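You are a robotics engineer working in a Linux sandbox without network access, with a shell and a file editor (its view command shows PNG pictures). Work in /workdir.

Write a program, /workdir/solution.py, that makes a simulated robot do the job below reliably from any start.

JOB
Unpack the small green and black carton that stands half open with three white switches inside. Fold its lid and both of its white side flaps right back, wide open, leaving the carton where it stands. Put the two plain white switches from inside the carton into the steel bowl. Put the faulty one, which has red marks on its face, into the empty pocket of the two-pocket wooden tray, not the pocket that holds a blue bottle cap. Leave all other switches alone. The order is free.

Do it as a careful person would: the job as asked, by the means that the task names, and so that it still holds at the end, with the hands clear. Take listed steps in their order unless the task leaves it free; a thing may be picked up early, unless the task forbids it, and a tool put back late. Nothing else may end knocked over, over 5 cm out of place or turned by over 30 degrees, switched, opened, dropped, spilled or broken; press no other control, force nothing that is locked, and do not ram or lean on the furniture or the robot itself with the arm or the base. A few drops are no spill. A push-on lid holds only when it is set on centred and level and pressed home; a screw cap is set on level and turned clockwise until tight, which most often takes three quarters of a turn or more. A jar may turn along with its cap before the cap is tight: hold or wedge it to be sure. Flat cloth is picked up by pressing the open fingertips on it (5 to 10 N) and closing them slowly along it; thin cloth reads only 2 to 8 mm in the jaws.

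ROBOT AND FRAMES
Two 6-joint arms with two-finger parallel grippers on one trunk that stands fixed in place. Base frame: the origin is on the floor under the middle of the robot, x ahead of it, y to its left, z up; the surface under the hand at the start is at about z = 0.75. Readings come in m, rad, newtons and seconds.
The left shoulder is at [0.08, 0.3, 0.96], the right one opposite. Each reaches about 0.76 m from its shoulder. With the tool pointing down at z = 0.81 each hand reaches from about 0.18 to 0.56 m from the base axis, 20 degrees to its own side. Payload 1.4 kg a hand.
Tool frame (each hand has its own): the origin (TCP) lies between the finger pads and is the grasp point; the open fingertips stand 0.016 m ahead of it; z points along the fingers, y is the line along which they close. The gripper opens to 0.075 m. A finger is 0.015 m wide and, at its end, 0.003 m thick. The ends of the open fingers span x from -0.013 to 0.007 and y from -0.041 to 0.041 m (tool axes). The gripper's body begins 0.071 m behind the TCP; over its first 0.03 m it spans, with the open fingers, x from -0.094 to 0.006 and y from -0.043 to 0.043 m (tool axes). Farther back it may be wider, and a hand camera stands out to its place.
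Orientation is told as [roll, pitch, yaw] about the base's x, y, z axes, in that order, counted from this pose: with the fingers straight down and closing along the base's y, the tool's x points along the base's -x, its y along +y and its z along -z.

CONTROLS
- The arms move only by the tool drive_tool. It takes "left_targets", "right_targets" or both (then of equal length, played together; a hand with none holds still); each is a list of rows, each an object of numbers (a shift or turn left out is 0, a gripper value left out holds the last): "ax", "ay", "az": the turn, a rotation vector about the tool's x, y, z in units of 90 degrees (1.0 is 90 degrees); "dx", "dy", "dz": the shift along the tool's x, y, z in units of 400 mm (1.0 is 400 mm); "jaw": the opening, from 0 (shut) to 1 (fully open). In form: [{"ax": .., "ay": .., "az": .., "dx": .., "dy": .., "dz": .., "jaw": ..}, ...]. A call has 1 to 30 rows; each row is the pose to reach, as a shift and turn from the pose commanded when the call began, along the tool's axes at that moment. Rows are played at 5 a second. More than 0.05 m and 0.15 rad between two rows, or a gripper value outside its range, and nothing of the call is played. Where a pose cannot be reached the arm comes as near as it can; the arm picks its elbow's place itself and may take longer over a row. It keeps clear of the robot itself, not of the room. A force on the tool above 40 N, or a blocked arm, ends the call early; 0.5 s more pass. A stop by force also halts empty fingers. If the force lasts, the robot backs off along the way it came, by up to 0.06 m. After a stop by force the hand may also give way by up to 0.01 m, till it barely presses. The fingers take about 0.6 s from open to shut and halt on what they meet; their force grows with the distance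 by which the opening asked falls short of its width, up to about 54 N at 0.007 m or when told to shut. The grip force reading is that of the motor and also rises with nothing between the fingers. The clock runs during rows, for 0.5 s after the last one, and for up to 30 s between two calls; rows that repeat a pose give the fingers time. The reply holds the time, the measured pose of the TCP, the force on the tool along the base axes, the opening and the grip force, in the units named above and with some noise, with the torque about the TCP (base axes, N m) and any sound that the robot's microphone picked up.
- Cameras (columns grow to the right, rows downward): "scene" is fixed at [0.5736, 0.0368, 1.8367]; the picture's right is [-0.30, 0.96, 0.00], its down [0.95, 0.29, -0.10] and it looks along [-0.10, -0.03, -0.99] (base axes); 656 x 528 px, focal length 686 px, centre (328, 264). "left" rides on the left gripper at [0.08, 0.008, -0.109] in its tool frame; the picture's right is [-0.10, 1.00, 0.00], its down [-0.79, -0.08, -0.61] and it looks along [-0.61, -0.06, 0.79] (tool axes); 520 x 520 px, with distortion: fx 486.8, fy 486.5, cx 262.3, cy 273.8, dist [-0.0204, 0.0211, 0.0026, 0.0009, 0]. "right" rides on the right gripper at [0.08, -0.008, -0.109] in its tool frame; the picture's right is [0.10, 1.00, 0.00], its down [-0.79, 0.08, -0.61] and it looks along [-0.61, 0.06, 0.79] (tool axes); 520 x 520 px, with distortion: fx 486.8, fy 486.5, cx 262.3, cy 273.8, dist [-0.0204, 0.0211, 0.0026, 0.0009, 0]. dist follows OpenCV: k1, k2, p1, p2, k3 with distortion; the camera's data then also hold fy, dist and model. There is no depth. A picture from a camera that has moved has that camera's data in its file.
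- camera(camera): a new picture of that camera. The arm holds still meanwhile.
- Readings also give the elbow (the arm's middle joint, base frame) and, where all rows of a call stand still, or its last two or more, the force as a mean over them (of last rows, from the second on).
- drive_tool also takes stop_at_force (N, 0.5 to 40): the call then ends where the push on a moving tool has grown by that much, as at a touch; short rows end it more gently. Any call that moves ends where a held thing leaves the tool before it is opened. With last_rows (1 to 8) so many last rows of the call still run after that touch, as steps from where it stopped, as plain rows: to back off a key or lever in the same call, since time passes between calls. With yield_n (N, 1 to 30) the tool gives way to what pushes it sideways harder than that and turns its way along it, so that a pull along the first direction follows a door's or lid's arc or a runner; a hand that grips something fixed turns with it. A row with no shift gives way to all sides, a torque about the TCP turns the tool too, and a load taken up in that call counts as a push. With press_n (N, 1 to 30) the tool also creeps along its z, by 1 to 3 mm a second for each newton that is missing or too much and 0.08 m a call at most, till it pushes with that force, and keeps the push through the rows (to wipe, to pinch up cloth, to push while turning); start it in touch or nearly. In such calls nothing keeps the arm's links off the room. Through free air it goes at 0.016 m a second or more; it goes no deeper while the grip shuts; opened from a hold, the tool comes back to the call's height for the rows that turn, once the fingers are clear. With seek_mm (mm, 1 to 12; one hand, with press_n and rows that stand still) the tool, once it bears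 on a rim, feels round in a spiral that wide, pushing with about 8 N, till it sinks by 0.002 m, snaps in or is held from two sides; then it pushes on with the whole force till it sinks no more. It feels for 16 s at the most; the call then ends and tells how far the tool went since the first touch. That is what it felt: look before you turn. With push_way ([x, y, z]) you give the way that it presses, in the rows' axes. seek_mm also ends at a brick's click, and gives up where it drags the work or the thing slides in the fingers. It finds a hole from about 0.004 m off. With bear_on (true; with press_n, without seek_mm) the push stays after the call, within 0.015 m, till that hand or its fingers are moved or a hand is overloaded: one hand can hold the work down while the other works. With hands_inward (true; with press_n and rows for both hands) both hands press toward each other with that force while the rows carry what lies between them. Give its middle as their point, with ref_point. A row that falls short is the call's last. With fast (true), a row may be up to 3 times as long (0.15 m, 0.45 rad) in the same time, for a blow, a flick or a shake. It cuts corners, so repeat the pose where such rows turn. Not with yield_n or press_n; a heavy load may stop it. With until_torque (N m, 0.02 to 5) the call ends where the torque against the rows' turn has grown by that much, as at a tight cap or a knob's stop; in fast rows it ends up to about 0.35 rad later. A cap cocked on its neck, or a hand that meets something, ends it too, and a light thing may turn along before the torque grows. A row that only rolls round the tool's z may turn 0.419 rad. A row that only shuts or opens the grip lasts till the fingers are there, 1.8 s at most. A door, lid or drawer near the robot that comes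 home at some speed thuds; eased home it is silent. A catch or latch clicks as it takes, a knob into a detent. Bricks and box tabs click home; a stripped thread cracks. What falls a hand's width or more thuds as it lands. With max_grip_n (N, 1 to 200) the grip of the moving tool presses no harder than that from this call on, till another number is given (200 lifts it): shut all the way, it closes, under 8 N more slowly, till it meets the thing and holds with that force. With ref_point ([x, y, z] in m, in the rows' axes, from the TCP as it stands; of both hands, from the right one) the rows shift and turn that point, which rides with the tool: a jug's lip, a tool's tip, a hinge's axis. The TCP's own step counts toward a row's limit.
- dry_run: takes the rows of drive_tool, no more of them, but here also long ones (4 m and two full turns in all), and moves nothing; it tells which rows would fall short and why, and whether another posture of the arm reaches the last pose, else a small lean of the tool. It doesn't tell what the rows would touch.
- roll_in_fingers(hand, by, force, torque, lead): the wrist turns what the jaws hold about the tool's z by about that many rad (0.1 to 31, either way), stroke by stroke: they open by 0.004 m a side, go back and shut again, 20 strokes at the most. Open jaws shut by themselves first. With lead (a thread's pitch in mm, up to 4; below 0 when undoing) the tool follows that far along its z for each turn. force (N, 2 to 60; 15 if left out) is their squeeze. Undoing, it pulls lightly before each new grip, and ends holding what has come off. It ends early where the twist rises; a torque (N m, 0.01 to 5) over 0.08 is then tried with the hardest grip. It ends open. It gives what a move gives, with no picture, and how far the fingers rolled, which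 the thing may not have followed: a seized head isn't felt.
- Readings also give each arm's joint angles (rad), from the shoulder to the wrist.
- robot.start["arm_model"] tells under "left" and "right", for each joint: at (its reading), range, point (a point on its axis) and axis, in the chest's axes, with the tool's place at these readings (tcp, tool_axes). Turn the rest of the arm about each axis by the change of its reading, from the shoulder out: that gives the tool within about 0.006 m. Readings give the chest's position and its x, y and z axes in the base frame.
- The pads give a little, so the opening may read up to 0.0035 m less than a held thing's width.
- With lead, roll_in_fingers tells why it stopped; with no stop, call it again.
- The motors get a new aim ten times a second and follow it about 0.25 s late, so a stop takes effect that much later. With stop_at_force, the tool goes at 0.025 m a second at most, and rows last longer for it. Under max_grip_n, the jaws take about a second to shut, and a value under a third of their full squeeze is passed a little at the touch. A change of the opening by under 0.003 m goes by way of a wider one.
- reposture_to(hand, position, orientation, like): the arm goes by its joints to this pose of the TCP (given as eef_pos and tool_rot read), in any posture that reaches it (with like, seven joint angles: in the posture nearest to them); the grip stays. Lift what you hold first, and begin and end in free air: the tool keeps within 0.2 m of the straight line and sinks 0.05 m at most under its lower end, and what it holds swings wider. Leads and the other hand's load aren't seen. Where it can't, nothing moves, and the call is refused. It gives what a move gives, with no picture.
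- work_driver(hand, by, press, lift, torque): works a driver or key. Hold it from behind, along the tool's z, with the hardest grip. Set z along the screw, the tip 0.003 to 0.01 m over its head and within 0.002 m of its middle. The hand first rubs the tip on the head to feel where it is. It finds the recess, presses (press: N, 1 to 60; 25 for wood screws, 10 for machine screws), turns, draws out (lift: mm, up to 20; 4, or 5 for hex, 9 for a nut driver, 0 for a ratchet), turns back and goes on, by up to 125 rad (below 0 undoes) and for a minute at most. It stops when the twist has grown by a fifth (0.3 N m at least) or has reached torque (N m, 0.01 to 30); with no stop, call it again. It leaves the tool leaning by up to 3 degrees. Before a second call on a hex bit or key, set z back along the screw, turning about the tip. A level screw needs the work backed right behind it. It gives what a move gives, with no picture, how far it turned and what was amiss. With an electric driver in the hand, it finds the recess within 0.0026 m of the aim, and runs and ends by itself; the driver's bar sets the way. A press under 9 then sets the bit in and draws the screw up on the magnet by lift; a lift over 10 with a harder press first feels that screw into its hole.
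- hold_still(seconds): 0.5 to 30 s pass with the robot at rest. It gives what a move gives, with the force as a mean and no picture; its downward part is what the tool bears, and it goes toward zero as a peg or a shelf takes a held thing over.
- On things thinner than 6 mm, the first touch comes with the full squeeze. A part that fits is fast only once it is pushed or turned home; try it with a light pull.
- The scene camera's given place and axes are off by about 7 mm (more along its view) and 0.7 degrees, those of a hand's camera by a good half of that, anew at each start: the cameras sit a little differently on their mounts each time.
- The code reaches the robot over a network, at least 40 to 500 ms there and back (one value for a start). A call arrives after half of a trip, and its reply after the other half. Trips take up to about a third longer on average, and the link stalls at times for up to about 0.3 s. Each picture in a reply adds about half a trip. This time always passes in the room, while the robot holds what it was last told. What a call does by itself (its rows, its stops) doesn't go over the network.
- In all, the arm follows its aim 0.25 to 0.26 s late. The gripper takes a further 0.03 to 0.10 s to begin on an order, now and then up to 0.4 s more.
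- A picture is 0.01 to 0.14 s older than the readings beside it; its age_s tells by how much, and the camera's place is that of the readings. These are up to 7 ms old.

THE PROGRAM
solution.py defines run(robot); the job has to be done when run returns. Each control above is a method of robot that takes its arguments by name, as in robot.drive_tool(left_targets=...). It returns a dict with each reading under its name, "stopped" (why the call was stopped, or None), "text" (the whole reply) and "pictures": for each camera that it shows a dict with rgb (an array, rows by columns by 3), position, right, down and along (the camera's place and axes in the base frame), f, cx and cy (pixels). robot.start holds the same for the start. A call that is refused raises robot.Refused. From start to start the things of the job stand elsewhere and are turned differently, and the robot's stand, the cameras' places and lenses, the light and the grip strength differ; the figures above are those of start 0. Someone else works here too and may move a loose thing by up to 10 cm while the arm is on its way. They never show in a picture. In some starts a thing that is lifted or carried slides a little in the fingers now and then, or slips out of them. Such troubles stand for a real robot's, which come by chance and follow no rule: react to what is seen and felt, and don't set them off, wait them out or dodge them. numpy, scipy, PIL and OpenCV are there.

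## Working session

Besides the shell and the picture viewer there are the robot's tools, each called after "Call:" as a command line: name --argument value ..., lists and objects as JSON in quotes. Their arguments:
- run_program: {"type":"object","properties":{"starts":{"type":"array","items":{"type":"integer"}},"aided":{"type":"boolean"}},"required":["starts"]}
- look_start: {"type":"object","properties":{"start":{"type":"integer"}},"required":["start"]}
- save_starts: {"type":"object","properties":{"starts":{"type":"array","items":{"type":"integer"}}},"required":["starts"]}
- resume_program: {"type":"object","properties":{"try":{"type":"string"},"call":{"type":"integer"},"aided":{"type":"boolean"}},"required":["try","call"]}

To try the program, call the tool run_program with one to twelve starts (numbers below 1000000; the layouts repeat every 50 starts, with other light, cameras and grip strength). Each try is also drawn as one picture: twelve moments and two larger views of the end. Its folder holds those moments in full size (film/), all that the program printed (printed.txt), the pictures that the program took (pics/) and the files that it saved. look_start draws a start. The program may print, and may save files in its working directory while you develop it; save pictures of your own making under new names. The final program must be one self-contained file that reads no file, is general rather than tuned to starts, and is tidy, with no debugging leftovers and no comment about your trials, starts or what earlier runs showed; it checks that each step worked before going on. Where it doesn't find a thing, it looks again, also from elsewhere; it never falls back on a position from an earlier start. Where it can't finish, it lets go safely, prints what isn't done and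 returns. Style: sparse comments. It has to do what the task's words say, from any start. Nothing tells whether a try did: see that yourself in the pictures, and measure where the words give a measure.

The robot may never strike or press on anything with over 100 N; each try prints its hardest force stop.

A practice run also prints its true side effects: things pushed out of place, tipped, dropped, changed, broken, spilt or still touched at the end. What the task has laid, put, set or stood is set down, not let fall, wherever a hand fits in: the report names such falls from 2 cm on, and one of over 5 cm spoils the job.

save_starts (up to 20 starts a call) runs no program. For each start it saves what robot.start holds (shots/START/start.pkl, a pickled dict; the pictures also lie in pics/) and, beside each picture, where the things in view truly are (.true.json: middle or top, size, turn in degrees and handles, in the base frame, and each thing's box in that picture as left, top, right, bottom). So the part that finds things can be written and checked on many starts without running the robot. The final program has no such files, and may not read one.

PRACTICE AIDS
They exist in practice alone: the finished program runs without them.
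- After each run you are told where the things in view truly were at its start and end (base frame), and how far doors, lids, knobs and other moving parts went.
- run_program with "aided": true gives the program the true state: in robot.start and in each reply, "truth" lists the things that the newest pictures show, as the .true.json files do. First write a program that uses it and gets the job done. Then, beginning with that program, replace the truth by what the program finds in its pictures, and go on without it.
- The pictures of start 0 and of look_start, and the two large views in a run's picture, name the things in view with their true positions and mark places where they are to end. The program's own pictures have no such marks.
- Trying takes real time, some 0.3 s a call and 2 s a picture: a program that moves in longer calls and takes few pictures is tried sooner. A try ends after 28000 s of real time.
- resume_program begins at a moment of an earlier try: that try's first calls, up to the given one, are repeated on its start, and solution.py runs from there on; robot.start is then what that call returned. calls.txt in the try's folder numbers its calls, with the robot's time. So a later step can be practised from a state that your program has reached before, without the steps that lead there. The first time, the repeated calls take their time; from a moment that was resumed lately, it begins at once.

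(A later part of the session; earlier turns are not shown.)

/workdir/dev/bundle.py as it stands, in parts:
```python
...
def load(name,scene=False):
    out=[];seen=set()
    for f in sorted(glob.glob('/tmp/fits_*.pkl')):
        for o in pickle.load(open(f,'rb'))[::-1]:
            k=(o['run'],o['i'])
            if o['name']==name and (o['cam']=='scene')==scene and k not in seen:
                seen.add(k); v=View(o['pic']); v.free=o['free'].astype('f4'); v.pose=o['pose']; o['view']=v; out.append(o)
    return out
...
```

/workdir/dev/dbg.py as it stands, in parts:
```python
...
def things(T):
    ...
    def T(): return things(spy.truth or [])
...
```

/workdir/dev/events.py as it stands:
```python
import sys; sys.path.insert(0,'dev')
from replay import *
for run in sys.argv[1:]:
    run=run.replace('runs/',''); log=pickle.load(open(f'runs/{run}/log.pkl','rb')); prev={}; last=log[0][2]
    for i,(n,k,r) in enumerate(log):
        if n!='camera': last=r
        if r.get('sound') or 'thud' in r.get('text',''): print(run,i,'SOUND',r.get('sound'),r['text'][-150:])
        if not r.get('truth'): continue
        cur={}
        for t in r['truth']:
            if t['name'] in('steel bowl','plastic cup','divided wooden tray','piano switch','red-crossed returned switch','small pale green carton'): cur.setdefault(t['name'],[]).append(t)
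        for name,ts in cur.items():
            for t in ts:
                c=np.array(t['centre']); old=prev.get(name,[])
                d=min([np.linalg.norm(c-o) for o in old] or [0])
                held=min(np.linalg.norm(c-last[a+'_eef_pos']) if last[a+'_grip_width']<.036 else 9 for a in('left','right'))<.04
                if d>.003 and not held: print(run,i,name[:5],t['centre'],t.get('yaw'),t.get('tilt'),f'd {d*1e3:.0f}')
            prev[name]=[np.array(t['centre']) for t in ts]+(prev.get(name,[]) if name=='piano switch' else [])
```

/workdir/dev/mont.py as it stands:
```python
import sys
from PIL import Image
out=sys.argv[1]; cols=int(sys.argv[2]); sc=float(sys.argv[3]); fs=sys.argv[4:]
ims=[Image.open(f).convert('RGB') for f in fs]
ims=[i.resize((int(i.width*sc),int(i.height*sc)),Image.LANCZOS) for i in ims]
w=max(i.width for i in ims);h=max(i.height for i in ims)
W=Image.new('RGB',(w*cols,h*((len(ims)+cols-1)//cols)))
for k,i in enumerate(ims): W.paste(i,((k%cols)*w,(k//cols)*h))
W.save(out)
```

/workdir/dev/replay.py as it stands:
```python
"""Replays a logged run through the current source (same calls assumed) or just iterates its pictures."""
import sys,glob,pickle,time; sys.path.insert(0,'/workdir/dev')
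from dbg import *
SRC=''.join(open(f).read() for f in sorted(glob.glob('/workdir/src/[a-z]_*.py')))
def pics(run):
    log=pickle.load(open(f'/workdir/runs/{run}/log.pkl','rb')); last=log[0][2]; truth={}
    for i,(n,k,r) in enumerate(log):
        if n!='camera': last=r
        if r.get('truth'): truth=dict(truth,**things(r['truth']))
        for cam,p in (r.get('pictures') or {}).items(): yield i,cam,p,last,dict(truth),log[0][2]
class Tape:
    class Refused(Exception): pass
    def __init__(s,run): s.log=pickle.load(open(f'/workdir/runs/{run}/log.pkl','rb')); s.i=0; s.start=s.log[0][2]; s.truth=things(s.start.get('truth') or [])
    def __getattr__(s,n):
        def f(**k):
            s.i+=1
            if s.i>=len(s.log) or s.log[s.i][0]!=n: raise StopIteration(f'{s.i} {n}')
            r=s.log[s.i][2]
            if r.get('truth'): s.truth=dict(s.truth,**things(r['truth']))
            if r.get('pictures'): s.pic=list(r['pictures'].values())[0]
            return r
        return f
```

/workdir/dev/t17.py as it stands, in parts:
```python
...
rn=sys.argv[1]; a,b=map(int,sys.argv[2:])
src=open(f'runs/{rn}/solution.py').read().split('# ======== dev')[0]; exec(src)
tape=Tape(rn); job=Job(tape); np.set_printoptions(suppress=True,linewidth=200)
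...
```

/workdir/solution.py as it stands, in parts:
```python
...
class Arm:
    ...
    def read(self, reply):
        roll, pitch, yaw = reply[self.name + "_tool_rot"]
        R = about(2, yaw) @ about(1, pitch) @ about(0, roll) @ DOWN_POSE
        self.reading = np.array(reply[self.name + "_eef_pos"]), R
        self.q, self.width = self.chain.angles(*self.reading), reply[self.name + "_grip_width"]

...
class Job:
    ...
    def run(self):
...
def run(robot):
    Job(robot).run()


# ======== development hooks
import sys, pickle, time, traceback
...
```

Call:
run_program --starts '[5075,5056,5024,5079,5003,5033]' --aided true

```text
start 5075: the program ran to its end; ended at 337 s after 126 calls; force stops 0; side effects: none; picture: runs/028_start5075/film.png
truly, at the start (base frame, m): small pale green carton lid middle [0.587, 0.03, 0.885], turned to 86.1 degrees (shut 0.0, open 170.0); small pale green carton left flap middle [0.538, 0.115, 0.842], turned to 64.9 degrees (shut 0.0, open 175.0); small pale green carton right flap middle [0.538, -0.055, 0.842], turned to 64.9 degrees (shut 0.0, open 175.0); red-crossed returned switch middle [0.531, 0.03, 0.76], turned 180.0 degrees; divided wooden tray near part top [0.535, -0.23, 0.755], turned -180.0 degrees; piano switch middle [0.531, 0.08, 0.76], turned 180.0 degrees; steel bowl middle [0.671, 0.32, 0.773], turned -96.0 degrees; piano switch middle [0.531, -0.02, 0.76], turned 180.0 degrees; plastic cup middle [0.411, 0.26, 0.788], turned -180.0 degrees; blue bottle cap middle [0.443, -0.23, 0.763], turned -180.0 degrees; divided wooden tray middle [0.491, -0.23, 0.777], turned -180.0 degrees; kitchen scale middle [0.471, 0.49, 0.759], turned 180.0 degrees; yellow duster middle [0.625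, -0.404, 0.757], its own corners [[0.731, -0.328, 0.751], [0.51, -0.31, 0.753], [0.519, -0.486, 0.751], [0.703, -0.504, 0.751]], 67% lying open; piano switch rocker middle [0.531, 0.08, 0.771], turned to 0.0 degrees (shut 0.0, open 10.0); piano switch rocker middle [0.531, 0.03, 0.771], turned to 0.0 degrees (shut 0.0, open 10.0); small pale green carton middle [0.531, 0.03, 0.782], turned -90.0 degrees
truly, at the end (base frame, m): small pale green carton lid middle [0.662, 0.03, 0.829], turned to 170.0 degrees (shut 0.0, open 170.0); small pale green carton left flap middle [0.538, 0.161, 0.816], turned to 175.0 degrees (shut 0.0, open 175.0); small pale green carton right flap middle [0.538, -0.101, 0.816], turned to 173.8 degrees (shut 0.0, open 175.0); red-crossed returned switch middle [0.538, -0.231, 0.763], turned -176.0 degrees; divided wooden tray near part top [0.535, -0.23, 0.755], turned 180.0 degrees; piano switch middle [0.676, 0.339, 0.767], turned 162.0 degrees; steel bowl middle [0.67, 0.322, 0.773], turned -95.0 degrees; piano switch middle [0.67, 0.306, 0.765], turned -178.0 degrees; plastic cup middle [0.411, 0.26, 0.788], turned -180.0 degrees; kitchen scale middle [0.471, 0.49, 0.759], turned 180.0 degrees; blue bottle cap middle [0.443, -0.23, 0.763], turned 180.0 degrees; divided wooden tray middle [0.491, -0.23, 0.777], turned 180.0 degrees; piano switch rocker middle [0.538, -0.231, 0.774], turned to 0.0 degrees (shut 0.0, open 10.0); yellow duster middle [0.625, -0.404, 0.757], its own corners [[0.731, -0.328, 0.751], [0.51, -0.31, 0.753], [0.519, -0.486, 0.751], [0.703, -0.504, 0.751]], 67% lying open
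truly, parts that move: small pale green carton lid turns from 0 (shut) to 170 (open) degrees: 86.1 at the start, 86.1 to 170 on the way, 170 at the end; small pale green carton left flap turns from 0 (shut) to 175 (open) degrees: 64.9 at the start, 64.9 to 175 on the way, 175 at the end; small pale green carton right flap turns from 0 (shut) to 175 (open) degrees: 64.9 at the start, 64.9 to 173.8 on the way, 173.8 at the end; piano switch rocker turns from 0 (shut) to 10 (open) degrees: 0 at the start, 0 to 0 on the way, 0 at the end; piano switch rocker turns from 0 (shut) to 10 (open) degrees: 0 at the start, 0 to 0 on the way, 0 at the end; piano switch rocker turns from 0 (shut) to 10 (open) degrees: 0 at the start, 0 to 0 on the way, 0 at the end; piano switch rocker turns from 0 (shut) to 10 (open) degrees: 0 at the start, 0 to 0 on the way, 0 at the end; piano switch rocker turns from 0 (shut) to 10 (open) degrees: 0 at the start, 0 to 0 on the way, 0 at the end
Done.
cpu 59

start 5056: the program ran to its end; ended at 305 s after 125 calls; force stops 0; side effects: none; picture: runs/028_start5056/film.png
truly, at the start (base frame, m): small pale green carton lid middle [0.667, 0.03, 0.885], turned to 86.1 degrees (shut 0.0, open 170.0); small pale green carton left flap middle [0.618, 0.115, 0.842], turned to 64.9 degrees (shut 0.0, open 175.0); small pale green carton right flap middle [0.618, -0.055, 0.842], turned to 64.9 degrees (shut 0.0, open 175.0); red-crossed returned switch middle [0.611, 0.03, 0.76], turned 180.0 degrees; divided wooden tray near part top [0.615, -0.23, 0.755], turned -180.0 degrees; piano switch middle [0.611, 0.08, 0.76], turned 180.0 degrees; steel bowl middle [0.753, 0.241, 0.773], turned -166.0 degrees; piano switch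 middle [0.611, -0.02, 0.76], turned 180.0 degrees; plastic cup middle [0.491, 0.26, 0.788], turned -180.0 degrees; blue bottle cap middle [0.523, -0.23, 0.763], turned -180.0 degrees; divided wooden tray middle [0.571, -0.23, 0.777], turned -180.0 degrees; yellow duster middle [0.625, -0.404, 0.757], its own corners [[0.731, -0.328, 0.751], [0.51, -0.31, 0.753], [0.519, -0.486, 0.751], [0.703, -0.504, 0.751]], 67% lying open; kitchen scale middle [0.551, 0.49, 0.759], turned 180.0 degrees; kitchen scale tare button middle [0.496, 0.576, 0.769], slid to -0.0 (shut 0.0, open 0.002); piano switch rocker middle [0.611, 0.08, 0.771], turned to 0.0 degrees (shut 0.0, open 10.0); piano switch rocker middle [0.611, 0.03, 0.771], turned to 0.0 degrees (shut 0.0, open 10.0)
truly, at the end (base frame, m): small pale green carton lid middle [0.742, 0.03, 0.829], turned to 170.0 degrees (shut 0.0, open 170.0); small pale green carton left flap middle [0.618, 0.161, 0.817], turned to 173.3 degrees (shut 0.0, open 175.0); small pale green carton right flap middle [0.618, -0.101, 0.817], turned to 172.3 degrees (shut 0.0, open 175.0); red-crossed returned switch middle [0.615, -0.236, 0.763], turned -175.0 degrees; divided wooden tray near part top [0.615, -0.23, 0.755], turned -180.0 degrees; piano switch middle [0.746, 0.226, 0.765], turned -170.0 degrees; steel bowl middle [0.75, 0.243, 0.773], turned -167.0 degrees; piano switch middle [0.751, 0.263, 0.765], turned 170.0 degrees; plastic cup middle [0.491, 0.26, 0.788], turned -180.0 degrees; kitchen scale tare button middle [0.496, 0.576, 0.769], slid to -0.0 (shut 0.0, open 0.002); kitchen scale middle [0.551, 0.49, 0.759], turned 180.0 degrees; blue bottle cap middle [0.523, -0.23, 0.763], turned -180.0 degrees; divided wooden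 tray middle [0.571, -0.23, 0.777], turned -180.0 degrees; yellow duster middle [0.625, -0.404, 0.757], its own corners [[0.731, -0.328, 0.751], [0.51, -0.31, 0.753], [0.519, -0.486, 0.751], [0.703, -0.504, 0.751]], 67% lying open; piano switch rocker middle [0.615, -0.236, 0.774], turned to 0.0 degrees (shut 0.0, open 10.0)
truly, parts that move: small pale green carton lid turns from 0 (shut) to 170 (open) degrees: 86.1 at the start, 86.1 to 170 on the way, 170 at the end; small pale green carton left flap turns from 0 (shut) to 175 (open) degrees: 64.9 at the start, 64.9 to 173.3 on the way, 173.3 at the end; small pale green carton right flap turns from 0 (shut) to 175 (open) degrees: 64.9 at the start, 64.9 to 172.3 on the way, 172.3 at the end; kitchen scale tare button slides from 0 (shut) to 2 (open) mm: -0 at the start, -0 to -0 on the way, -0 at the end; piano switch rocker turns from 0 (shut) to 10 (open) degrees: 0 at the start, 0 to 0 on the way, 0 at the end; piano switch rocker turns from 0 (shut) to 10 (open) degrees: 0 at the start, 0 to 0 on the way, 0 at the end; piano switch rocker turns from 0 (shut) to 10 (open) degrees: 0 at the start, 0 to 0 on the way, 0 at the end; piano switch rocker turns from 0 (shut) to 10 (open) degrees: 0 at the start, 0 to 0 on the way, 0 at the end
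Done.
cpu 54

start 5024: the program ran to its end; ended at 293 s after 125 calls; force stops 0; side effects: none; picture: runs/028_start5024/film.png
truly, at the start (base frame, m): small pale green carton lid middle [0.591, 0.03, 0.885], turned to 86.1 degrees (shut 0.0, open 170.0); small pale green carton left flap middle [0.542, 0.115, 0.842], turned to 64.9 degrees (shut 0.0, open 175.0); small pale green carton right flap middle [0.542, -0.055, 0.842], turned to 64.9 degrees (shut 0.0, open 175.0); red-crossed returned switch middle [0.535, 0.03, 0.76], turned 180.0 degrees; divided wooden tray near part top [0.539, -0.23, 0.755], turned -180.0 degrees; piano switch middle [0.535, 0.08, 0.76], turned 180.0 degrees; steel bowl middle [0.657, 0.328, 0.773], turned -174.0 degrees; piano switch middle [0.535, -0.02, 0.76], turned 180.0 degrees; plastic cup middle [0.415, 0.26, 0.788], turned -180.0 degrees; blue bottle cap middle [0.447, -0.23, 0.763], turned -180.0 degrees; divided wooden tray middle [0.495, -0.23, 0.777], turned -180.0 degrees; yellow duster middle [0.525, -0.404, 0.757], its own corners [[0.631, -0.328, 0.751], [0.41, -0.31, 0.753], [0.419, -0.486, 0.751], [0.603, -0.504, 0.751]], 67% lying open; kitchen scale middle [0.475, 0.49, 0.759], turned 180.0 degrees; piano switch rocker middle [0.535, 0.08, 0.771], turned to 0.0 degrees (shut 0.0, open 10.0); yellow insulating tape middle [0.672, -0.275, 0.777], turned -180.0 degrees; kitchen scale tare button middle [0.42, 0.576, 0.769], slid to -0.0 (shut 0.0, open 0.002)
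truly, at the end (base frame, m): small pale green carton lid middle [0.666, 0.03, 0.829], turned to 170.0 degrees (shut 0.0, open 170.0); small pale green carton left flap middle [0.542, 0.161, 0.816], turned to 174.2 degrees (shut 0.0, open 175.0); small pale green carton right flap middle [0.542, -0.101, 0.817], turned to 173.3 degrees (shut 0.0, open 175.0); red-crossed returned switch middle [0.541, -0.229, 0.763], turned -175.0 degrees; divided wooden tray near part top [0.539, -0.23, 0.755], turned -180.0 degrees; piano switch middle [0.656, 0.343, 0.767], turned 169.0 degrees; steel bowl middle [0.657, 0.328, 0.773], turned -174.0 degrees; piano switch middle [0.657, 0.31, 0.765], turned -173.0 degrees; plastic cup middle [0.415, 0.26, 0.788], turned -180.0 degrees; kitchen scale tare button middle [0.42, 0.576, 0.769], slid to -0.0 (shut 0.0, open 0.002); kitchen scale middle [0.475, 0.49, 0.759], turned 180.0 degrees; blue bottle cap middle [0.447, -0.23, 0.763], turned -180.0 degrees; yellow duster middle [0.525, -0.404, 0.757], its own corners [[0.631, -0.328, 0.751], [0.41, -0.31, 0.753], [0.419, -0.486, 0.751], [0.603, -0.504, 0.751]], 67% lying open; divided wooden tray middle [0.495, -0.23, 0.777], turned -180.0 degrees; piano switch rocker middle [0.541, -0.229, 0.774], turned to 0.0 degrees (shut 0.0, open 10.0); piano switch rocker middle [0.656, 0.344, 0.778], turned to 0.0 degrees (shut 0.0, open 10.0)
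truly, parts that move: small pale green carton lid turns from 0 (shut) to 170 (open) degrees: 86.1 at the start, 86.1 to 170 on the way, 170 at the end; small pale green carton left flap turns from 0 (shut) to 175 (open) degrees: 64.9 at the start, 64.9 to 174.2 on the way, 174.2 at the end; small pale green carton right flap turns from 0 (shut) to 175 (open) degrees: 64.9 at the start, 64.9 to 173.3 on the way, 173.3 at the end; piano switch rocker turns from 0 (shut) to 10 (open) degrees: 0 at the start, 0 to 0 on the way, 0 at the end; kitchen scale tare button slides from 0 (shut) to 2 (open) mm: -0 at the start, -0 to -0 on the way, -0 at the end; piano switch rocker turns from 0 (shut) to 10 (open) degrees: 0 at the start, 0 to 0 on the way, 0 at the end; piano switch rocker turns from 0 (shut) to 10 (open) degrees: 0 at the start, 0 to 0 on the way, 0 at the end; piano switch rocker turns from 0 (shut) to 10 (open) degrees: 0 at the start, 0 to 0 on the way, 0 at the end
Done.
cpu 56

start 5079: the program ran to its end; ended at 321 s after 126 calls; force stops 0; side effects: none; picture: runs/028_start5079/film.png
truly, at the start (base frame, m): small pale green carton lid middle [0.668, -0.07, 0.885], turned to 86.1 degrees (shut 0.0, open 170.0); small pale green carton left flap middle [0.619, 0.015, 0.842], turned to 64.9 degrees (shut 0.0, open 175.0); small pale green carton right flap middle [0.619, -0.155, 0.842], turned to 64.9 degrees (shut 0.0, open 175.0); red-crossed returned switch middle [0.612, -0.07, 0.76], turned 180.0 degrees; divided wooden tray near part top [0.616, -0.33, 0.755], turned -180.0 degrees; piano switch middle [0.612, -0.02, 0.76], turned 180.0 degrees; steel bowl middle [0.73, 0.233, 0.773], turned 118.0 degrees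; piano switch middle [0.612, -0.12, 0.76], turned 180.0 degrees; blue bottle cap middle [0.524, -0.33, 0.763], turned -180.0 degrees; plastic cup middle [0.492, 0.16, 0.788], turned -180.0 degrees; divided wooden tray middle [0.572, -0.33, 0.777], turned -180.0 degrees; kitchen scale middle [0.552, 0.39, 0.759], turned 180.0 degrees; kitchen scale tare button middle [0.497, 0.476, 0.769], slid to -0.0 (shut 0.0, open 0.002); piano switch rocker middle [0.612, -0.12, 0.771], turned to 0.0 degrees (shut 0.0, open 10.0); yellow duster middle [0.625, -0.504, 0.757], its own corners [[0.731, -0.428, 0.751], [0.51, -0.41, 0.753], [0.519, -0.586, 0.751], [0.703, -0.604, 0.751]], 67% lying open; piano switch rocker middle [0.612, -0.07, 0.771], turned to 0.0 degrees (shut 0.0, open 10.0)
truly, at the end (base frame, m): small pale green carton lid middle [0.743, -0.07, 0.829], turned to 170.0 degrees (shut 0.0, open 170.0); small pale green carton left flap middle [0.619, 0.061, 0.816], turned to 175.0 degrees (shut 0.0, open 175.0); small pale green carton right flap middle [0.619, -0.201, 0.816], turned to 174.0 degrees (shut 0.0, open 175.0); red-crossed returned switch middle [0.62, -0.331, 0.763], turned 178.0 degrees; divided wooden tray near part top [0.616, -0.33, 0.755], turned -180.0 degrees; piano switch middle [0.726, 0.215, 0.765], turned 168.0 degrees; steel bowl middle [0.73, 0.233, 0.773], turned 118.0 degrees; piano switch middle [0.728, 0.252, 0.765], turned -175.0 degrees; kitchen scale tare button middle [0.497, 0.476, 0.769], slid to -0.0 (shut 0.0, open 0.002); blue bottle cap middle [0.524, -0.33, 0.763], turned -180.0 degrees; kitchen scale middle [0.552, 0.39, 0.759], turned 180.0 degrees; divided wooden tray middle [0.572, -0.33, 0.777], turned -180.0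 degrees; plastic cup middle [0.492, 0.16, 0.788], turned -180.0 degrees; piano switch rocker middle [0.62, -0.331, 0.774], turned to 0.0 degrees (shut 0.0, open 10.0); yellow duster middle [0.625, -0.504, 0.757], its own corners [[0.731, -0.428, 0.751], [0.51, -0.41, 0.753], [0.519, -0.586, 0.751], [0.703, -0.604, 0.751]], 67% lying open
truly, parts that move: small pale green carton lid turns from 0 (shut) to 170 (open) degrees: 86.1 at the start, 86.1 to 170 on the way, 170 at the end; small pale green carton left flap turns from 0 (shut) to 175 (open) degrees: 64.9 at the start, 64.9 to 175 on the way, 175 at the end; small pale green carton right flap turns from 0 (shut) to 175 (open) degrees: 64.9 at the start, 64.9 to 174 on the way, 174 at the end; kitchen scale tare button slides from 0 (shut) to 2 (open) mm: -0 at the start, -0 to -0 on the way, -0 at the end; piano switch rocker turns from 0 (shut) to 10 (open) degrees: 0 at the start, 0 to 0 on the way, 0 at the end; piano switch rocker turns from 0 (shut) to 10 (open) degrees: 0 at the start, 0 to 0 on the way, -0 at the end; piano switch rocker turns from 0 (shut) to 10 (open) degrees: 0 at the start, 0 to 0 on the way, 0 at the end; amber battery catch turns from 0 (shut) to 12 (open) degrees: -0 at the start, -0 to -0 on the way, -0 at the end
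Done.
cpu 54

start 5003: the program ran to its end; ended at 484 s after 183 calls; force stops 0; side effects: none; picture: runs/028_start5003/film.png
truly, at the start (base frame, m): small pale green carton lid middle [0.683, -0.07, 0.885], turned to 86.1 degrees (shut 0.0, open 170.0); small pale green carton left flap middle [0.634, 0.015, 0.842], turned to 64.9 degrees (shut 0.0, open 175.0); small pale green carton right flap middle [0.634, -0.155, 0.842], turned to 64.9 degrees (shut 0.0, open 175.0); red-crossed returned switch middle [0.627, -0.07, 0.76], turned 180.0 degrees; divided wooden tray near part top [0.631, -0.33, 0.755], turned -180.0 degrees; piano switch middle [0.627, -0.02, 0.76], turned 180.0 degrees; steel bowl middle [0.66, 0.174, 0.773], turned 94.0 degrees; piano switch middle [0.627, -0.12, 0.76], turned 180.0 degrees; blue bottle cap middle [0.539, -0.33, 0.763], turned -180.0 degrees; plastic cup middle [0.507, 0.16, 0.788], turned -180.0 degrees; divided wooden tray middle [0.587, -0.33, 0.777], turned -180.0 degrees; kitchen scale middle [0.567, 0.39, 0.759], turned 180.0 degrees; kitchen scale tare button middle [0.512, 0.476, 0.769], slid to -0.0 (shut 0.0, open 0.002); piano switch rocker middle [0.627, -0.12, 0.771], turned to 0.0 degrees (shut 0.0, open 10.0); yellow duster middle [0.625, -0.504, 0.757], its own corners [[0.731, -0.428, 0.751], [0.51, -0.41, 0.753], [0.519, -0.586, 0.751], [0.703, -0.604, 0.751]], 67% lying open; small pale green carton middle [0.627, -0.07, 0.782], turned -90.0 degrees
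truly, at the end (base frame, m): small pale green carton lid middle [0.757, -0.07, 0.83], turned to 169.6 degrees (shut 0.0, open 170.0); small pale green carton left flap middle [0.633, 0.061, 0.816], turned to 174.1 degrees (shut 0.0, open 175.0); small pale green carton right flap middle [0.633, -0.202, 0.816], turned to 174.7 degrees (shut 0.0, open 175.0); red-crossed returned switch middle [0.633, -0.333, 0.763], turned 177.0 degrees; divided wooden tray near part top [0.631, -0.33, 0.755], turned 180.0 degrees; piano switch middle [0.65, 0.159, 0.765], turned 153.0 degrees; steel bowl middle [0.66, 0.174, 0.773], turned 94.0 degrees; piano switch middle [0.666, 0.191, 0.765], turned 163.0 degrees; blue bottle cap middle [0.539, -0.33, 0.763], turned 180.0 degrees; kitchen scale middle [0.567, 0.39, 0.759], turned 180.0 degrees; divided wooden tray middle [0.587, -0.33, 0.777], turned 180.0 degrees; plastic cup middle [0.507, 0.16, 0.788], turned -180.0 degrees; piano switch rocker middle [0.633, -0.333, 0.774], turned to 0.0 degrees (shut 0.0, open 10.0); yellow duster middle [0.625, -0.504, 0.757], its own corners [[0.731, -0.428, 0.751], [0.51, -0.41, 0.753], [0.519, -0.586, 0.751], [0.703, -0.604, 0.751]], 67% lying open
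truly, parts that move: small pale green carton lid turns from 0 (shut) to 170 (open) degrees: 86.1 at the start, 86.1 to 169.6 on the way, 169.6 at the end; small pale green carton left flap turns from 0 (shut) to 175 (open) degrees: 64.9 at the start, 64.9 to 174.1 on the way, 174.1 at the end; small pale green carton right flap turns from 0 (shut) to 175 (open) degrees: 64.9 at the start, 64.9 to 174.7 on the way, 174.7 at the end; kitchen scale tare button slides from 0 (shut) to 2 (open) mm: -0 at the start, -0 to -0 on the way, -0 at the end; piano switch rocker turns from 0 (shut) to 10 (open) degrees: 0 at the start, 0 to 0 on the way, 0 at the end; piano switch rocker turns from 0 (shut) to 10 (open) degrees: 0 at the start, 0 to 0 on the way, 0 at the end; piano switch rocker turns from 0 (shut) to 10 (open) degrees: 0 at the start, 0 to 0 on the way, 0 at the end; piano switch rocker turns from 0 (shut) to 10 (open) degrees: 0 at the start, 0 to 0 on the way, 0 at the end
Looking again: the fingers missed the switch
Done.
cpu 78

start 5033: the program ran to its end; ended at 294 s after 124 calls; force stops 0; side effects: none; picture: runs/028_start5033/film.png
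truly, at the start (base frame, m): small pale green carton lid middle [0.585, -0.02, 0.885], turned to 86.1 degrees (shut 0.0, open 170.0); small pale green carton left flap middle [0.536, 0.065, 0.842], turned to 64.9 degrees (shut 0.0, open 175.0); small pale green carton right flap middle [0.536, -0.105, 0.842], turned to 64.9 degrees (shut 0.0, open 175.0); red-crossed returned switch middle [0.529, -0.02, 0.76], turned 180.0 degrees; divided wooden tray near part top [0.533, -0.28, 0.755], turned -180.0 degrees; piano switch middle [0.529, 0.03, 0.76], turned 180.0 degrees; steel bowl middle [0.644, 0.218, 0.773], turned -29.0 degrees; piano switch middle [0.529, -0.07, 0.76], turned 180.0 degrees; blue bottle cap middle [0.441, -0.28, 0.763], turned -180.0 degrees; plastic cup middle [0.409, 0.21, 0.788], turned -180.0 degrees; divided wooden tray middle [0.489, -0.28, 0.777], turned -180.0 degrees; kitchen scale middle [0.469, 0.44, 0.759], turned 180.0 degrees; kitchen scale tare button middle [0.414, 0.526, 0.769], slid to -0.0 (shut 0.0, open 0.002); piano switch rocker middle [0.529, -0.07, 0.771], turned to 0.0 degrees (shut 0.0, open 10.0); yellow duster middle [0.625, -0.454, 0.757], its own corners [[0.731, -0.378, 0.751], [0.51, -0.36, 0.753], [0.519, -0.536, 0.751], [0.703, -0.554, 0.751]], 67% lying open; piano switch rocker middle [0.529, 0.03, 0.771], turned to 0.0 degrees (shut 0.0, open 10.0)
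truly, at the end (base frame, m): small pale green carton lid middle [0.66, -0.02, 0.829], turned to 170.0 degrees (shut 0.0, open 170.0); small pale green carton left flap middle [0.536, 0.111, 0.817], turned to 172.9 degrees (shut 0.0, open 175.0); small pale green carton right flap middle [0.536, -0.151, 0.816], turned to 174.3 degrees (shut 0.0, open 175.0); red-crossed returned switch middle [0.536, -0.28, 0.763], turned -178.0 degrees; divided wooden tray near part top [0.533, -0.28, 0.755], turned -180.0 degrees; piano switch middle [0.648, 0.238, 0.765], turned 175.0 degrees; steel bowl middle [0.644, 0.218, 0.773], turned -29.0 degrees; piano switch middle [0.642, 0.2, 0.765], turned 152.0 degrees; kitchen scale tare button middle [0.414, 0.526, 0.769], slid to -0.0 (shut 0.0, open 0.002); kitchen scale middle [0.469, 0.44, 0.759], turned 180.0 degrees; blue bottle cap middle [0.441, -0.28, 0.763], turned -180.0 degrees; plastic cup middle [0.409, 0.21, 0.788], turned -180.0 degrees; divided wooden tray middle [0.489, -0.28, 0.777], turned -180.0 degrees; piano switch rocker middle [0.536, -0.28, 0.774], turned to 0.0 degrees (shut 0.0, open 10.0); yellow duster middle [0.625, -0.454, 0.757], its own corners [[0.731, -0.378, 0.751], [0.51, -0.36, 0.753], [0.519, -0.536, 0.751], [0.703, -0.554, 0.751]], 67% lying open
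truly, parts that move: small pale green carton lid turns from 0 (shut) to 170 (open) degrees: 86.1 at the start, 86.1 to 170 on the way, 170 at the end; small pale green carton left flap turns from 0 (shut) to 175 (open) degrees: 64.9 at the start, 64.9 to 172.9 on the way, 172.9 at the end; small pale green carton right flap turns from 0 (shut) to 175 (open) degrees: 64.9 at the start, 64.9 to 174.3 on the way, 174.3 at the end; kitchen scale tare button slides from 0 (shut) to 2 (open) mm: -0 at the start, -0 to -0 on the way, -0 at the end; piano switch rocker turns from 0 (shut) to 10 (open) degrees: 0 at the start, 0 to 0 on the way, 0 at the end; piano switch rocker turns from 0 (shut) to 10 (open) degrees: 0 at the start, 0 to 0 on the way, 0 at the end; piano switch rocker turns from 0 (shut) to 10 (open) degrees: 0 at the start, 0 to 0 on the way, 0 at the end; piano switch rocker turns from 0 (shut) to 10 (open) degrees: 0 at the start, 0 to 0 on the way, 0 at the end
Done.
cpu 55
```

```bash
cd /workdir; python3 dev/events.py $(ls -d runs/028_*); grep -E "at |>>>|close|switches" runs/028_start5003/notes.txt | cut -c1-250 | sed -n 1,45p; for r in runs/028_*; do echo $r $(grep -oE "align \w+ \w+ sc [0-9.]+ n [0-9]+ \|z\| [0-9.]+" $r/notes.txt | sort -k5 -n | head -3 | awk '{print $3,$5,$7}') maxz $(grep -oE "\|z\| [0-9.]+" $r/notes.txt | awk '{print $2}' | sort -n | tail -1); done
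```

```text
028_start5003 69 piano [0.609, -0.085, 0.76] 174.0 0 d 39
028_start5079 110 piano [0.728, 0.252, 0.765] -175.0 0 d 8
[38 t123] switches [(1.0, 1.0, [624.3, -21.3, 760.5], [0.3, 0.0]), (1.0, 1.0, [623.8, -122.4, 760.5], [0.1, 0.0]), (0.84, 1.0, [624.3, -71.9, 760.5], [0.0, 0.0])] [('red', [0.627, -0.07, 0.76], -180.0, 0), ('pia', [0.627, -0.02, 0.76], -180.0, 0), ('
[40 t131] close 0.86 0.76 moved [-1.5, -0.7, 0.0] -0.2 [0.0, 0.0] red 0.243
[42 t136] close 0.72 0.58 moved [-0.8, 0.5, 0.0] -0.0 [0.0, 0.0] red 0
[44 t139] close 0.9 0.14 moved [-0.8, -14.3, 0.0] -0.2 [0.0, 0.0] red 0
[46 t142] close 0.0 0.0 moved [-26.3, -15.1, 0.0] 0.0 [0.0, 0.0] red 0
[48 t146] at switch right cost 1.2 gap 8.1 tilt 35 elbow 33 miss [-0.8, -0.4, -2.6] F [-0.7, -0.2, 1.3] w 0.0443 
[58 t166] at place right cost 0.1 gap 7.9 tilt 33 elbow 54 miss [0.8, 1.4, -1.2] F [-6.9, -0.4, 0.5] w 0.0258 ([0.8, 1.9, -0.2], [-0.4, 0.1], 'fall', 0.7)
[62 t176] close 0.88 0.82 moved [1.5, -1.8, 0.6] -0.0 [0.4, -0.1] red 0.311
[64 t182] switches [(1.0, 1.0, [623.8, -122.4, 760.5], [0.2, 0.0]), (0.97, 1.0, [624.2, -21.3, 760.5], [0.3, 0.0]), (0.08, 0.6, [582.4, -66.6, 760.5], [89.5, 0.0]), (0.08, 0.6, [583.8, -36.3, 760.5], [89.5, 0.0]), (0.1, 0.53, [578.3, -160.3, 760.5], 
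[66 t192] close 0.78 0.73 moved [-1.2, -1.5, 0.0] 0.1 [0.0, 0.0] red 0.008
[68 t196] close 0.75 0.41 moved [-1.5, 0.2, 0.0] -0.8 [0.0, 0.0] red 0
[70 t200] close 0.0 0.0 moved [-25.3, -15.4, 0.0] 0.0 [0.0, 0.0] red 0
[72 t203] close 0.0 0.22 moved [-31.9, -15.8, 0.0] -0.1 [0.0, 0.0] red 0
[73 t206] at switch right cost 1.6 gap 7.8 tilt 40 elbow 33 miss [0.5, -0.7, -1.7] F [-7.0, -4.6, 0.9] w 0.044 
[75 t209] >>> Looking again: the fingers missed the switch
[78 t219] switches [(0.97, 1.0, [623.8, -122.4, 760.5], [0.2, 0.0]), (0.91, 0.95, [605.5, -86.7, 760.5], [-5.5, 0.0]), (0.17, 0.6, [582.4, -32.0, 760.5], [89.5, 0.0])] [('red', [0.633, -0.333, 0.763], 177.0, 0), ('pia', [0.609, -0.085, 0.76], 174.0, 
[80 t228] close 0.79 0.46 moved [-1.4, -0.8, 0.0] 0.5 [0.0, 0.0] red None
[82 t234] close 0.91 0.16 moved [-0.6, 0.4, 0.0] -0.9 [0.0, 0.0] red 0
[84 t238] close 0.02 0.23 moved [-19.5, -12.9, 0.0] -0.2 [0.0, 0.0] red 0
[86 t241] close 0.01 0.26 moved [-23.1, -12.9, 0.0] -0.1 [0.0, 0.0] red 0
[87 t244] at switch right cost 23.9 gap 2.0 tilt 34 elbow 33 miss [0.3, 0.8, -1.7] F [-6.3, -3.7, 1.4] w 0.0435 
[95 t259] at place right cost 0.0 gap 21.3 tilt 34 elbow 75 miss [0.8, 0.2, -0.2] F [-4.8, -1.7, 1.0] w 0.0257 ([0.3, -0.0, 0.1], [-0.0, -0.1], 'fall', 0.0)
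[99 t272] switches [(0.97, 1.0, [623.1, -122.8, 760.5], [0.2, 0.0]), (0.93, 1.0, [505.9, -21.5, 758.5], [33.8, 0.0]), (0.2, 1.0, [600.0, -121.4, 760.5], [88.9, 0.0]), (0.12, 0.6, [581.6, -66.4, 760.5], [89.5, 0.0]), (0.09, 0.57, [581.4, 1.2, 760.5], 
[101 t282] close 0.8 1.0 moved [-0.3, -0.7, 0.0] -0.1 [0.0, 0.0] red 0.018
[103 t287] close 0.79 0.72 moved [-0.0, -0.9, 0.0] 1.2 [0.0, 0.0] red 0
[105 t291] close 0.63 1.0 moved [-0.3, -1.1, 0.0] 0.9 [0.0, 0.0] red 0
[107 t293] close 0.64 1.0 moved [-0.9, -1.2, 0.0] 1.1 [0.0, 0.0] red 0
[109 t298] at switch left cost 0.1 gap 8.1 tilt 35 elbow 34 miss [1.4, -1.2, 2.3] F [-7.7, 7.6, 1.3] w 0.044 
[119 t319] at place left cost 1.7 gap 7.2 tilt 35 elbow 34 miss [0.0, -0.8, -0.5] F [-4.2, 0.9, 1.0] w 0.0258 ([-12.0, -0.1, -8.5], [-0.5, -18.1], 'fall', 6.8)
[123 t328] close 0.87 0.98 moved [-1.5, 1.2, -0.2] -2.2 [0.3, -0.9] red -0.002
[125 t334] switches [(0.95, 1.0, [623.2, -122.7, 760.5], [-0.2, 0.0]), (0.2, 1.0, [599.9, -121.4, 760.5], [88.9, 0.0]), (0.12, 0.6, [581.6, -66.5, 760.5], [89.5, 0.0]), (0.09, 0.57, [581.5, 0.9, 760.5], [90.1, 0.0]), (0.08, 0.55, [582.3, -160.3, 760.
[127 t342] close 0.9 0.79 moved [-1.3, 0.1, 0.0] 0.5 [0.0, 0.0] red 0.004
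[129 t347] close 0.66 0.72 moved [0.2, 0.3, 0.0] -0.3 [0.0, 0.0] red 0
[131 t351] close 0.73 0.27 moved [-1.2, 0.6, 0.0] -0.1 [0.0, 0.0] red 0
[133 t354] close 0.0 0.0 moved [-22.8, -14.6, 0.0] 0.0 [0.0, 0.0] red 0
[135 t359] at switch right cost 0.9 gap 7.7 tilt 33 elbow 33 miss [-0.3, 0.3, -0.1] F [-2.9, -2.8, 1.5] w 0.0433 
[143 t374] at place right cost 0.0 gap 21.4 tilt 33 elbow 72 miss [1.0, -0.8, -1.3] F [-3.6, -1.8, 1.7] w 0.0256 ([0.3, -0.0, 0.1], [-0.0, -0.1], 'fall', 0.0)
[147 t387] switches [(0.9, 1.0, [504.0, -20.8, 758.5], [35.0, 0.0]), (0.43, 0.87, [587.4, -109.7, 760.5], [-0.8, 0.0]), (0.34, 1.0, [659.3, -134.6, 760.5], [90.6, 0.0]), (0.33, 0.75, [570.8, -139.1, 760.5], [77.3, 0.0]), (0.12, 0.6, [581.5, -49.3, 76
[149 t395] close 0.82 1.0 moved [-1.7, 1.0, 0.0] 1.2 [0.0, 0.0] red 0.002
[151 t401] close 0.68 0.8 moved [1.5, -2.2, 0.0] 0.6 [0.0, 0.0] red 0
[153 t404] close 0.65 1.0 moved [1.2, -2.6, 0.0] 0.7 [0.0, 0.0] red 0
[155 t407] close 0.63 1.0 moved [0.9, -1.9, 0.0] 0.6 [0.0, 0.0] red 0
[156 t410] at switch left cost 0.1 gap 8.0 tilt 35 elbow 33 miss [0.0, 0.3, -1.7] F [-6.4, 5.9, 1.3] w 0.0437 
[166 t432] at place left cost 3.2 gap 6.6 tilt 35 elbow 35 miss [1.1, 0.2, -1.1] F [-6.5, 1.6, 0.7] w 0.0258 ([2.5, -0.7, -1.0], [7.9, 20.4], 'fall', 9.5)
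[170 t441] close 0.92 1.0 moved [-5.3, -2.7, 0.5] -7.4 [0.4, -0.4] red 0.0
runs/028_start5003 tray 0.70 226 tray 0.71 334 tray 0.72 298 maxz 2.8
runs/028_start5024 tray 0.59 318 tray 0.64 289 tray 0.70 228 maxz 3.6
runs/028_start5033 tray 0.63 209 tray 0.63 283 bowl 0.78 63 maxz 3.2
runs/028_start5056 tray 0.62 303 tray 0.66 208 bowl 0.67 34 maxz 2.9
runs/028_start5075 tray 0.65 271 tray 0.66 167 tray 0.73 215 maxz 3.2
runs/028_start5079 tray 0.67 211 tray 0.72 300 carton 0.74 293 maxz 3.5
```

```bash
cd /workdir && grep -H "align right tray" runs/028_start50{24,33,56}/notes.txt | cut -c10-120; python3 dev/mont.py /tmp/m.png 4 0.75 $(ls runs/028_start5024/dbg/*_tray.jpg | head -4) $(ls runs/028_start5056/dbg/*_tray.jpg | head -4)
```

```text
start5024/notes.txt:[50 t130] align right tray sc 0.90 n 282 |z| 1.4 moved [0.6, -0.2] ang [0.0] true [0.0]
start5024/notes.txt:[52 t133] align right tray sc 0.59 n 318 |z| 1.2 moved [0.4, 1.4] ang [-0.3] true [0.0]
start5024/notes.txt:[54 t136] align right tray sc 0.64 n 289 |z| 1.1 moved [0.4, 0.6] ang [-0.3] true [0.0]
start5024/notes.txt:[56 t138] align right tray sc 0.70 n 228 |z| 0.6 moved [-0.1, -0.3] ang [-0.2] true [0.0]
start5024/notes.txt:[60 t147] align right tray sc 0.85 n 429 |z| 0.8 moved [-0.2, -0.6] ang [-0.2] true [0.0]
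start5033/notes.txt:[49 t133] align right tray sc 0.95 n 236 |z| 3.2 moved [0.7, -4.2] ang [-0.1] true [0.0]
start5033/notes.txt:[51 t137] align right tray sc 0.78 n 206 |z| 0.8 moved [0.2, -0.6] ang [0.0] true [0.0]
start5033/notes.txt:[53 t139] align right tray sc 0.63 n 283 |z| 0.7 moved [0.1, 0.3] ang [-0.2] true [0.0]
start5033/notes.txt:[55 t142] align right tray sc 0.63 n 209 |z| 1.1 moved [0.4, 0.5] ang [0.0] true [0.0]
start5033/notes.txt:[59 t150] align right tray sc 0.87 n 432 |z| 0.8 moved [-0.2, 0.7] ang [-0.0] true [0.0]
start5056/notes.txt:[50 t137] align right tray sc 0.97 n 239 |z| 1.8 moved [0.7, -1.4] ang [359.8] true [0.0]
start5056/notes.txt:[52 t140] align right tray sc 0.67 n 200 |z| 0.8 moved [0.5, -0.1] ang [359.8] true [0.0]
start5056/notes.txt:[54 t143] align right tray sc 0.62 n 303 |z| 1.1 moved [0.5, 0.5] ang [359.4] true [0.0]
start5056/notes.txt:[56 t146] align right tray sc 0.66 n 208 |z| 1.7 moved [-0.1, 1.3] ang [359.6] true [0.0]
start5056/notes.txt:[60 t154] align right tray sc 0.84 n 434 |z| 0.6 moved [0.1, 0.5] ang [359.7] true [0.0]
```

View /tmp/m.png

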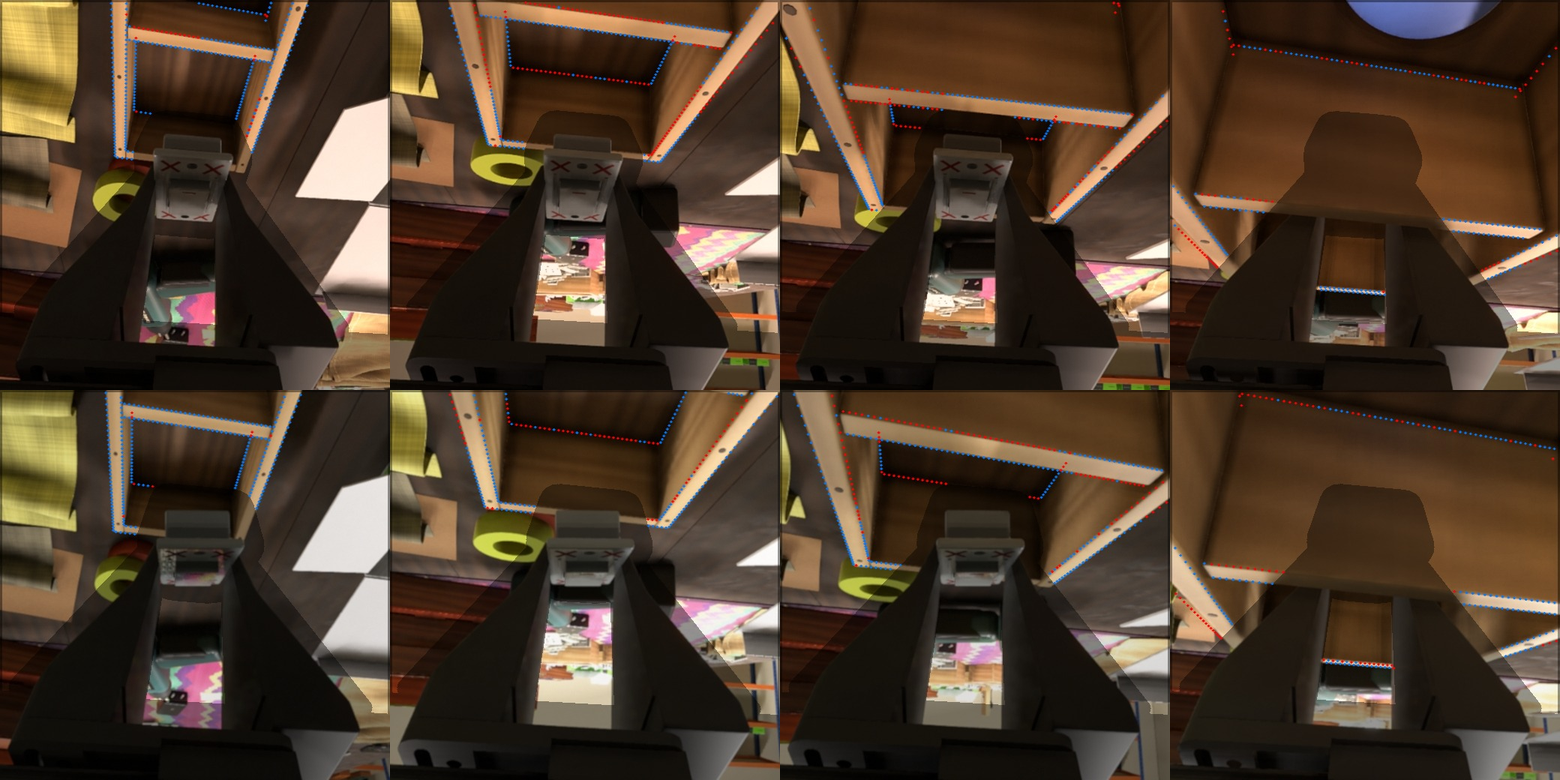

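```bash
cd /workdir && cat > dev/t24.py <<'E'
"""Scores of align when the thing isn't where it is believed to be."""
import sys,io,copy; sys.path.insert(0,'dev')
from replay import *
rn=sys.argv[1]
src=open(f'runs/{rn}/solution.py').read().split('# ======== dev')[0]; exec(src)
tape=Tape(rn); job=Job(tape); out=[]; old=Job.align; rng=np.random.default_rng(1)
class Got(Exception): pass
def align(job,arm,view,name,anew=False):
    def note(kind,arm,view,name,fit,s): raise Got(fit.score,len(fit.marks.uv),np.linalg.norm(fit.x),fit.marks.hit.sum())
    if not anew and name!='carton':
        keep=job.things[name]; state=copy.deepcopy(job.rng); job.note=note
        for k in range(5):
            a,r=rng.uniform(0,6.28),rng.uniform(.03,.1)*(k>0); job.things[name]=keep+[r*np.cos(a),r*np.sin(a),rng.uniform(-.15,.15)*(k>0)*(name=='tray')]
            job.rng=copy.deepcopy(state)
            try: old(job,arm,view,name); out.append((name,r,-1,0,0,0))
            except Got as g: out.append((name,r,*g.args))
        del job.note; job.things[name]=keep; job.rng=state
    old(job,arm,view,name,anew)
Job.align=align
try: job.run()
except BaseException as e: print(rn,'ended',repr(e)[:80])
pickle.dump(out,open(f'/tmp/false_{rn}.pkl','wb'))
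E
ls runs | grep -E "^028" | OMP_NUM_THREADS=1 xargs -P2 -n1 python3 dev/t24.py; python3 - <<'E'
import pickle,glob,numpy as np
np.set_printoptions(suppress=True,precision=2,linewidth=200)
R=[r for f in glob.glob('/tmp/false_*.pkl') for r in pickle.load(open(f,'rb'))]
for name in('tray','bowl'):
    A=np.array([r[1:] for r in R if r[0]==name]); T=A[A[:,0]==0]; F=A[A[:,0]>0]
    print(name,len(T),'true low',T[np.argsort(T[:,1])][:8,1:4].tolist().__repr__()[:0],T[np.argsort(T[:,1])][:8,1:4]); print('skipped',(F[:,1]<0).sum(),'of',len(F)); G=F[(F[:,3]<7)]; print('false high, z<7',G[np.argsort(-G[:,1])][:14])
E
```

```text
Done.
Looking again: the fingers missed the switch
Done.
Done.
Done.
Done.
Done.
tray 30 true low  [[  0.59 318.     1.23]
 [  0.62 303.     1.07]
 [  0.63 209.     1.1 ]
 [  0.63 283.     0.73]
 [  0.64 289.     1.07]
 [  0.65 271.     0.68]
 [  0.66 167.     1.94]
 [  0.66 208.     1.67]]
skipped 1 of 120
false high, z<7 [[  0.08   0.7  217.     5.76 150.96]
 [  0.08   0.69 226.     5.4  156.7 ]
 [  0.08   0.68 224.     6.16 151.82]
 [  0.09   0.56  69.     4.46  38.7 ]
 [  0.05   0.56 225.     2.52 125.15]
 [  0.05   0.54 266.     6.93 143.92]
 [  0.04   0.52 463.     4.49 238.73]
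 [  0.05   0.51 272.     6.15 139.82]
 [  0.05   0.5  260.     2.74 129.  ]
 [  0.05   0.49 259.     5.43 128.11]
 [  0.05   0.49 215.     2.87 106.  ]
 [  0.04   0.49 446.     5.37 218.21]
 [  0.04   0.46 455.     5.82 209.06]
 [  0.04   0.45 464.     5.77 210.73]]
bowl 60 true low  [[ -1.     0.     0.  ]
 [  0.67  34.     1.49]
 [  0.76  94.     2.87]
 [  0.78  63.     0.97]
 [  0.81  68.     1.14]
 [  0.81 101.     2.57]
 [  0.81  65.     1.48]
 [  0.83  59.     0.75]]
skipped 27 of 240
false high, z<7 [[  0.08   1.    46.     1.93  45.93]
 [  0.05   0.97  63.     0.78  61.29]
 [  0.09   0.97  60.     0.76  58.34]
 [  0.05   0.91  44.     0.37  40.  ]
 [  0.06   0.89  53.     0.63  47.  ]
 [  0.04   0.86  52.     1.2   44.55]
 [  0.08   0.65  55.     2.07  36.02]
 [  0.05   0.62  46.     3.61  28.49]
 [  0.03   0.54  87.     2.53  47.18]
 [  0.05   0.53  47.     1.61  25.13]
 [  0.05   0.52  41.     3.36  21.2 ]
 [  0.08   0.51  67.     3.89  33.89]
 [  0.08   0.47 100.     3.45  46.58]
 [  0.08   0.46  48.     1.17  22.  ]]
```

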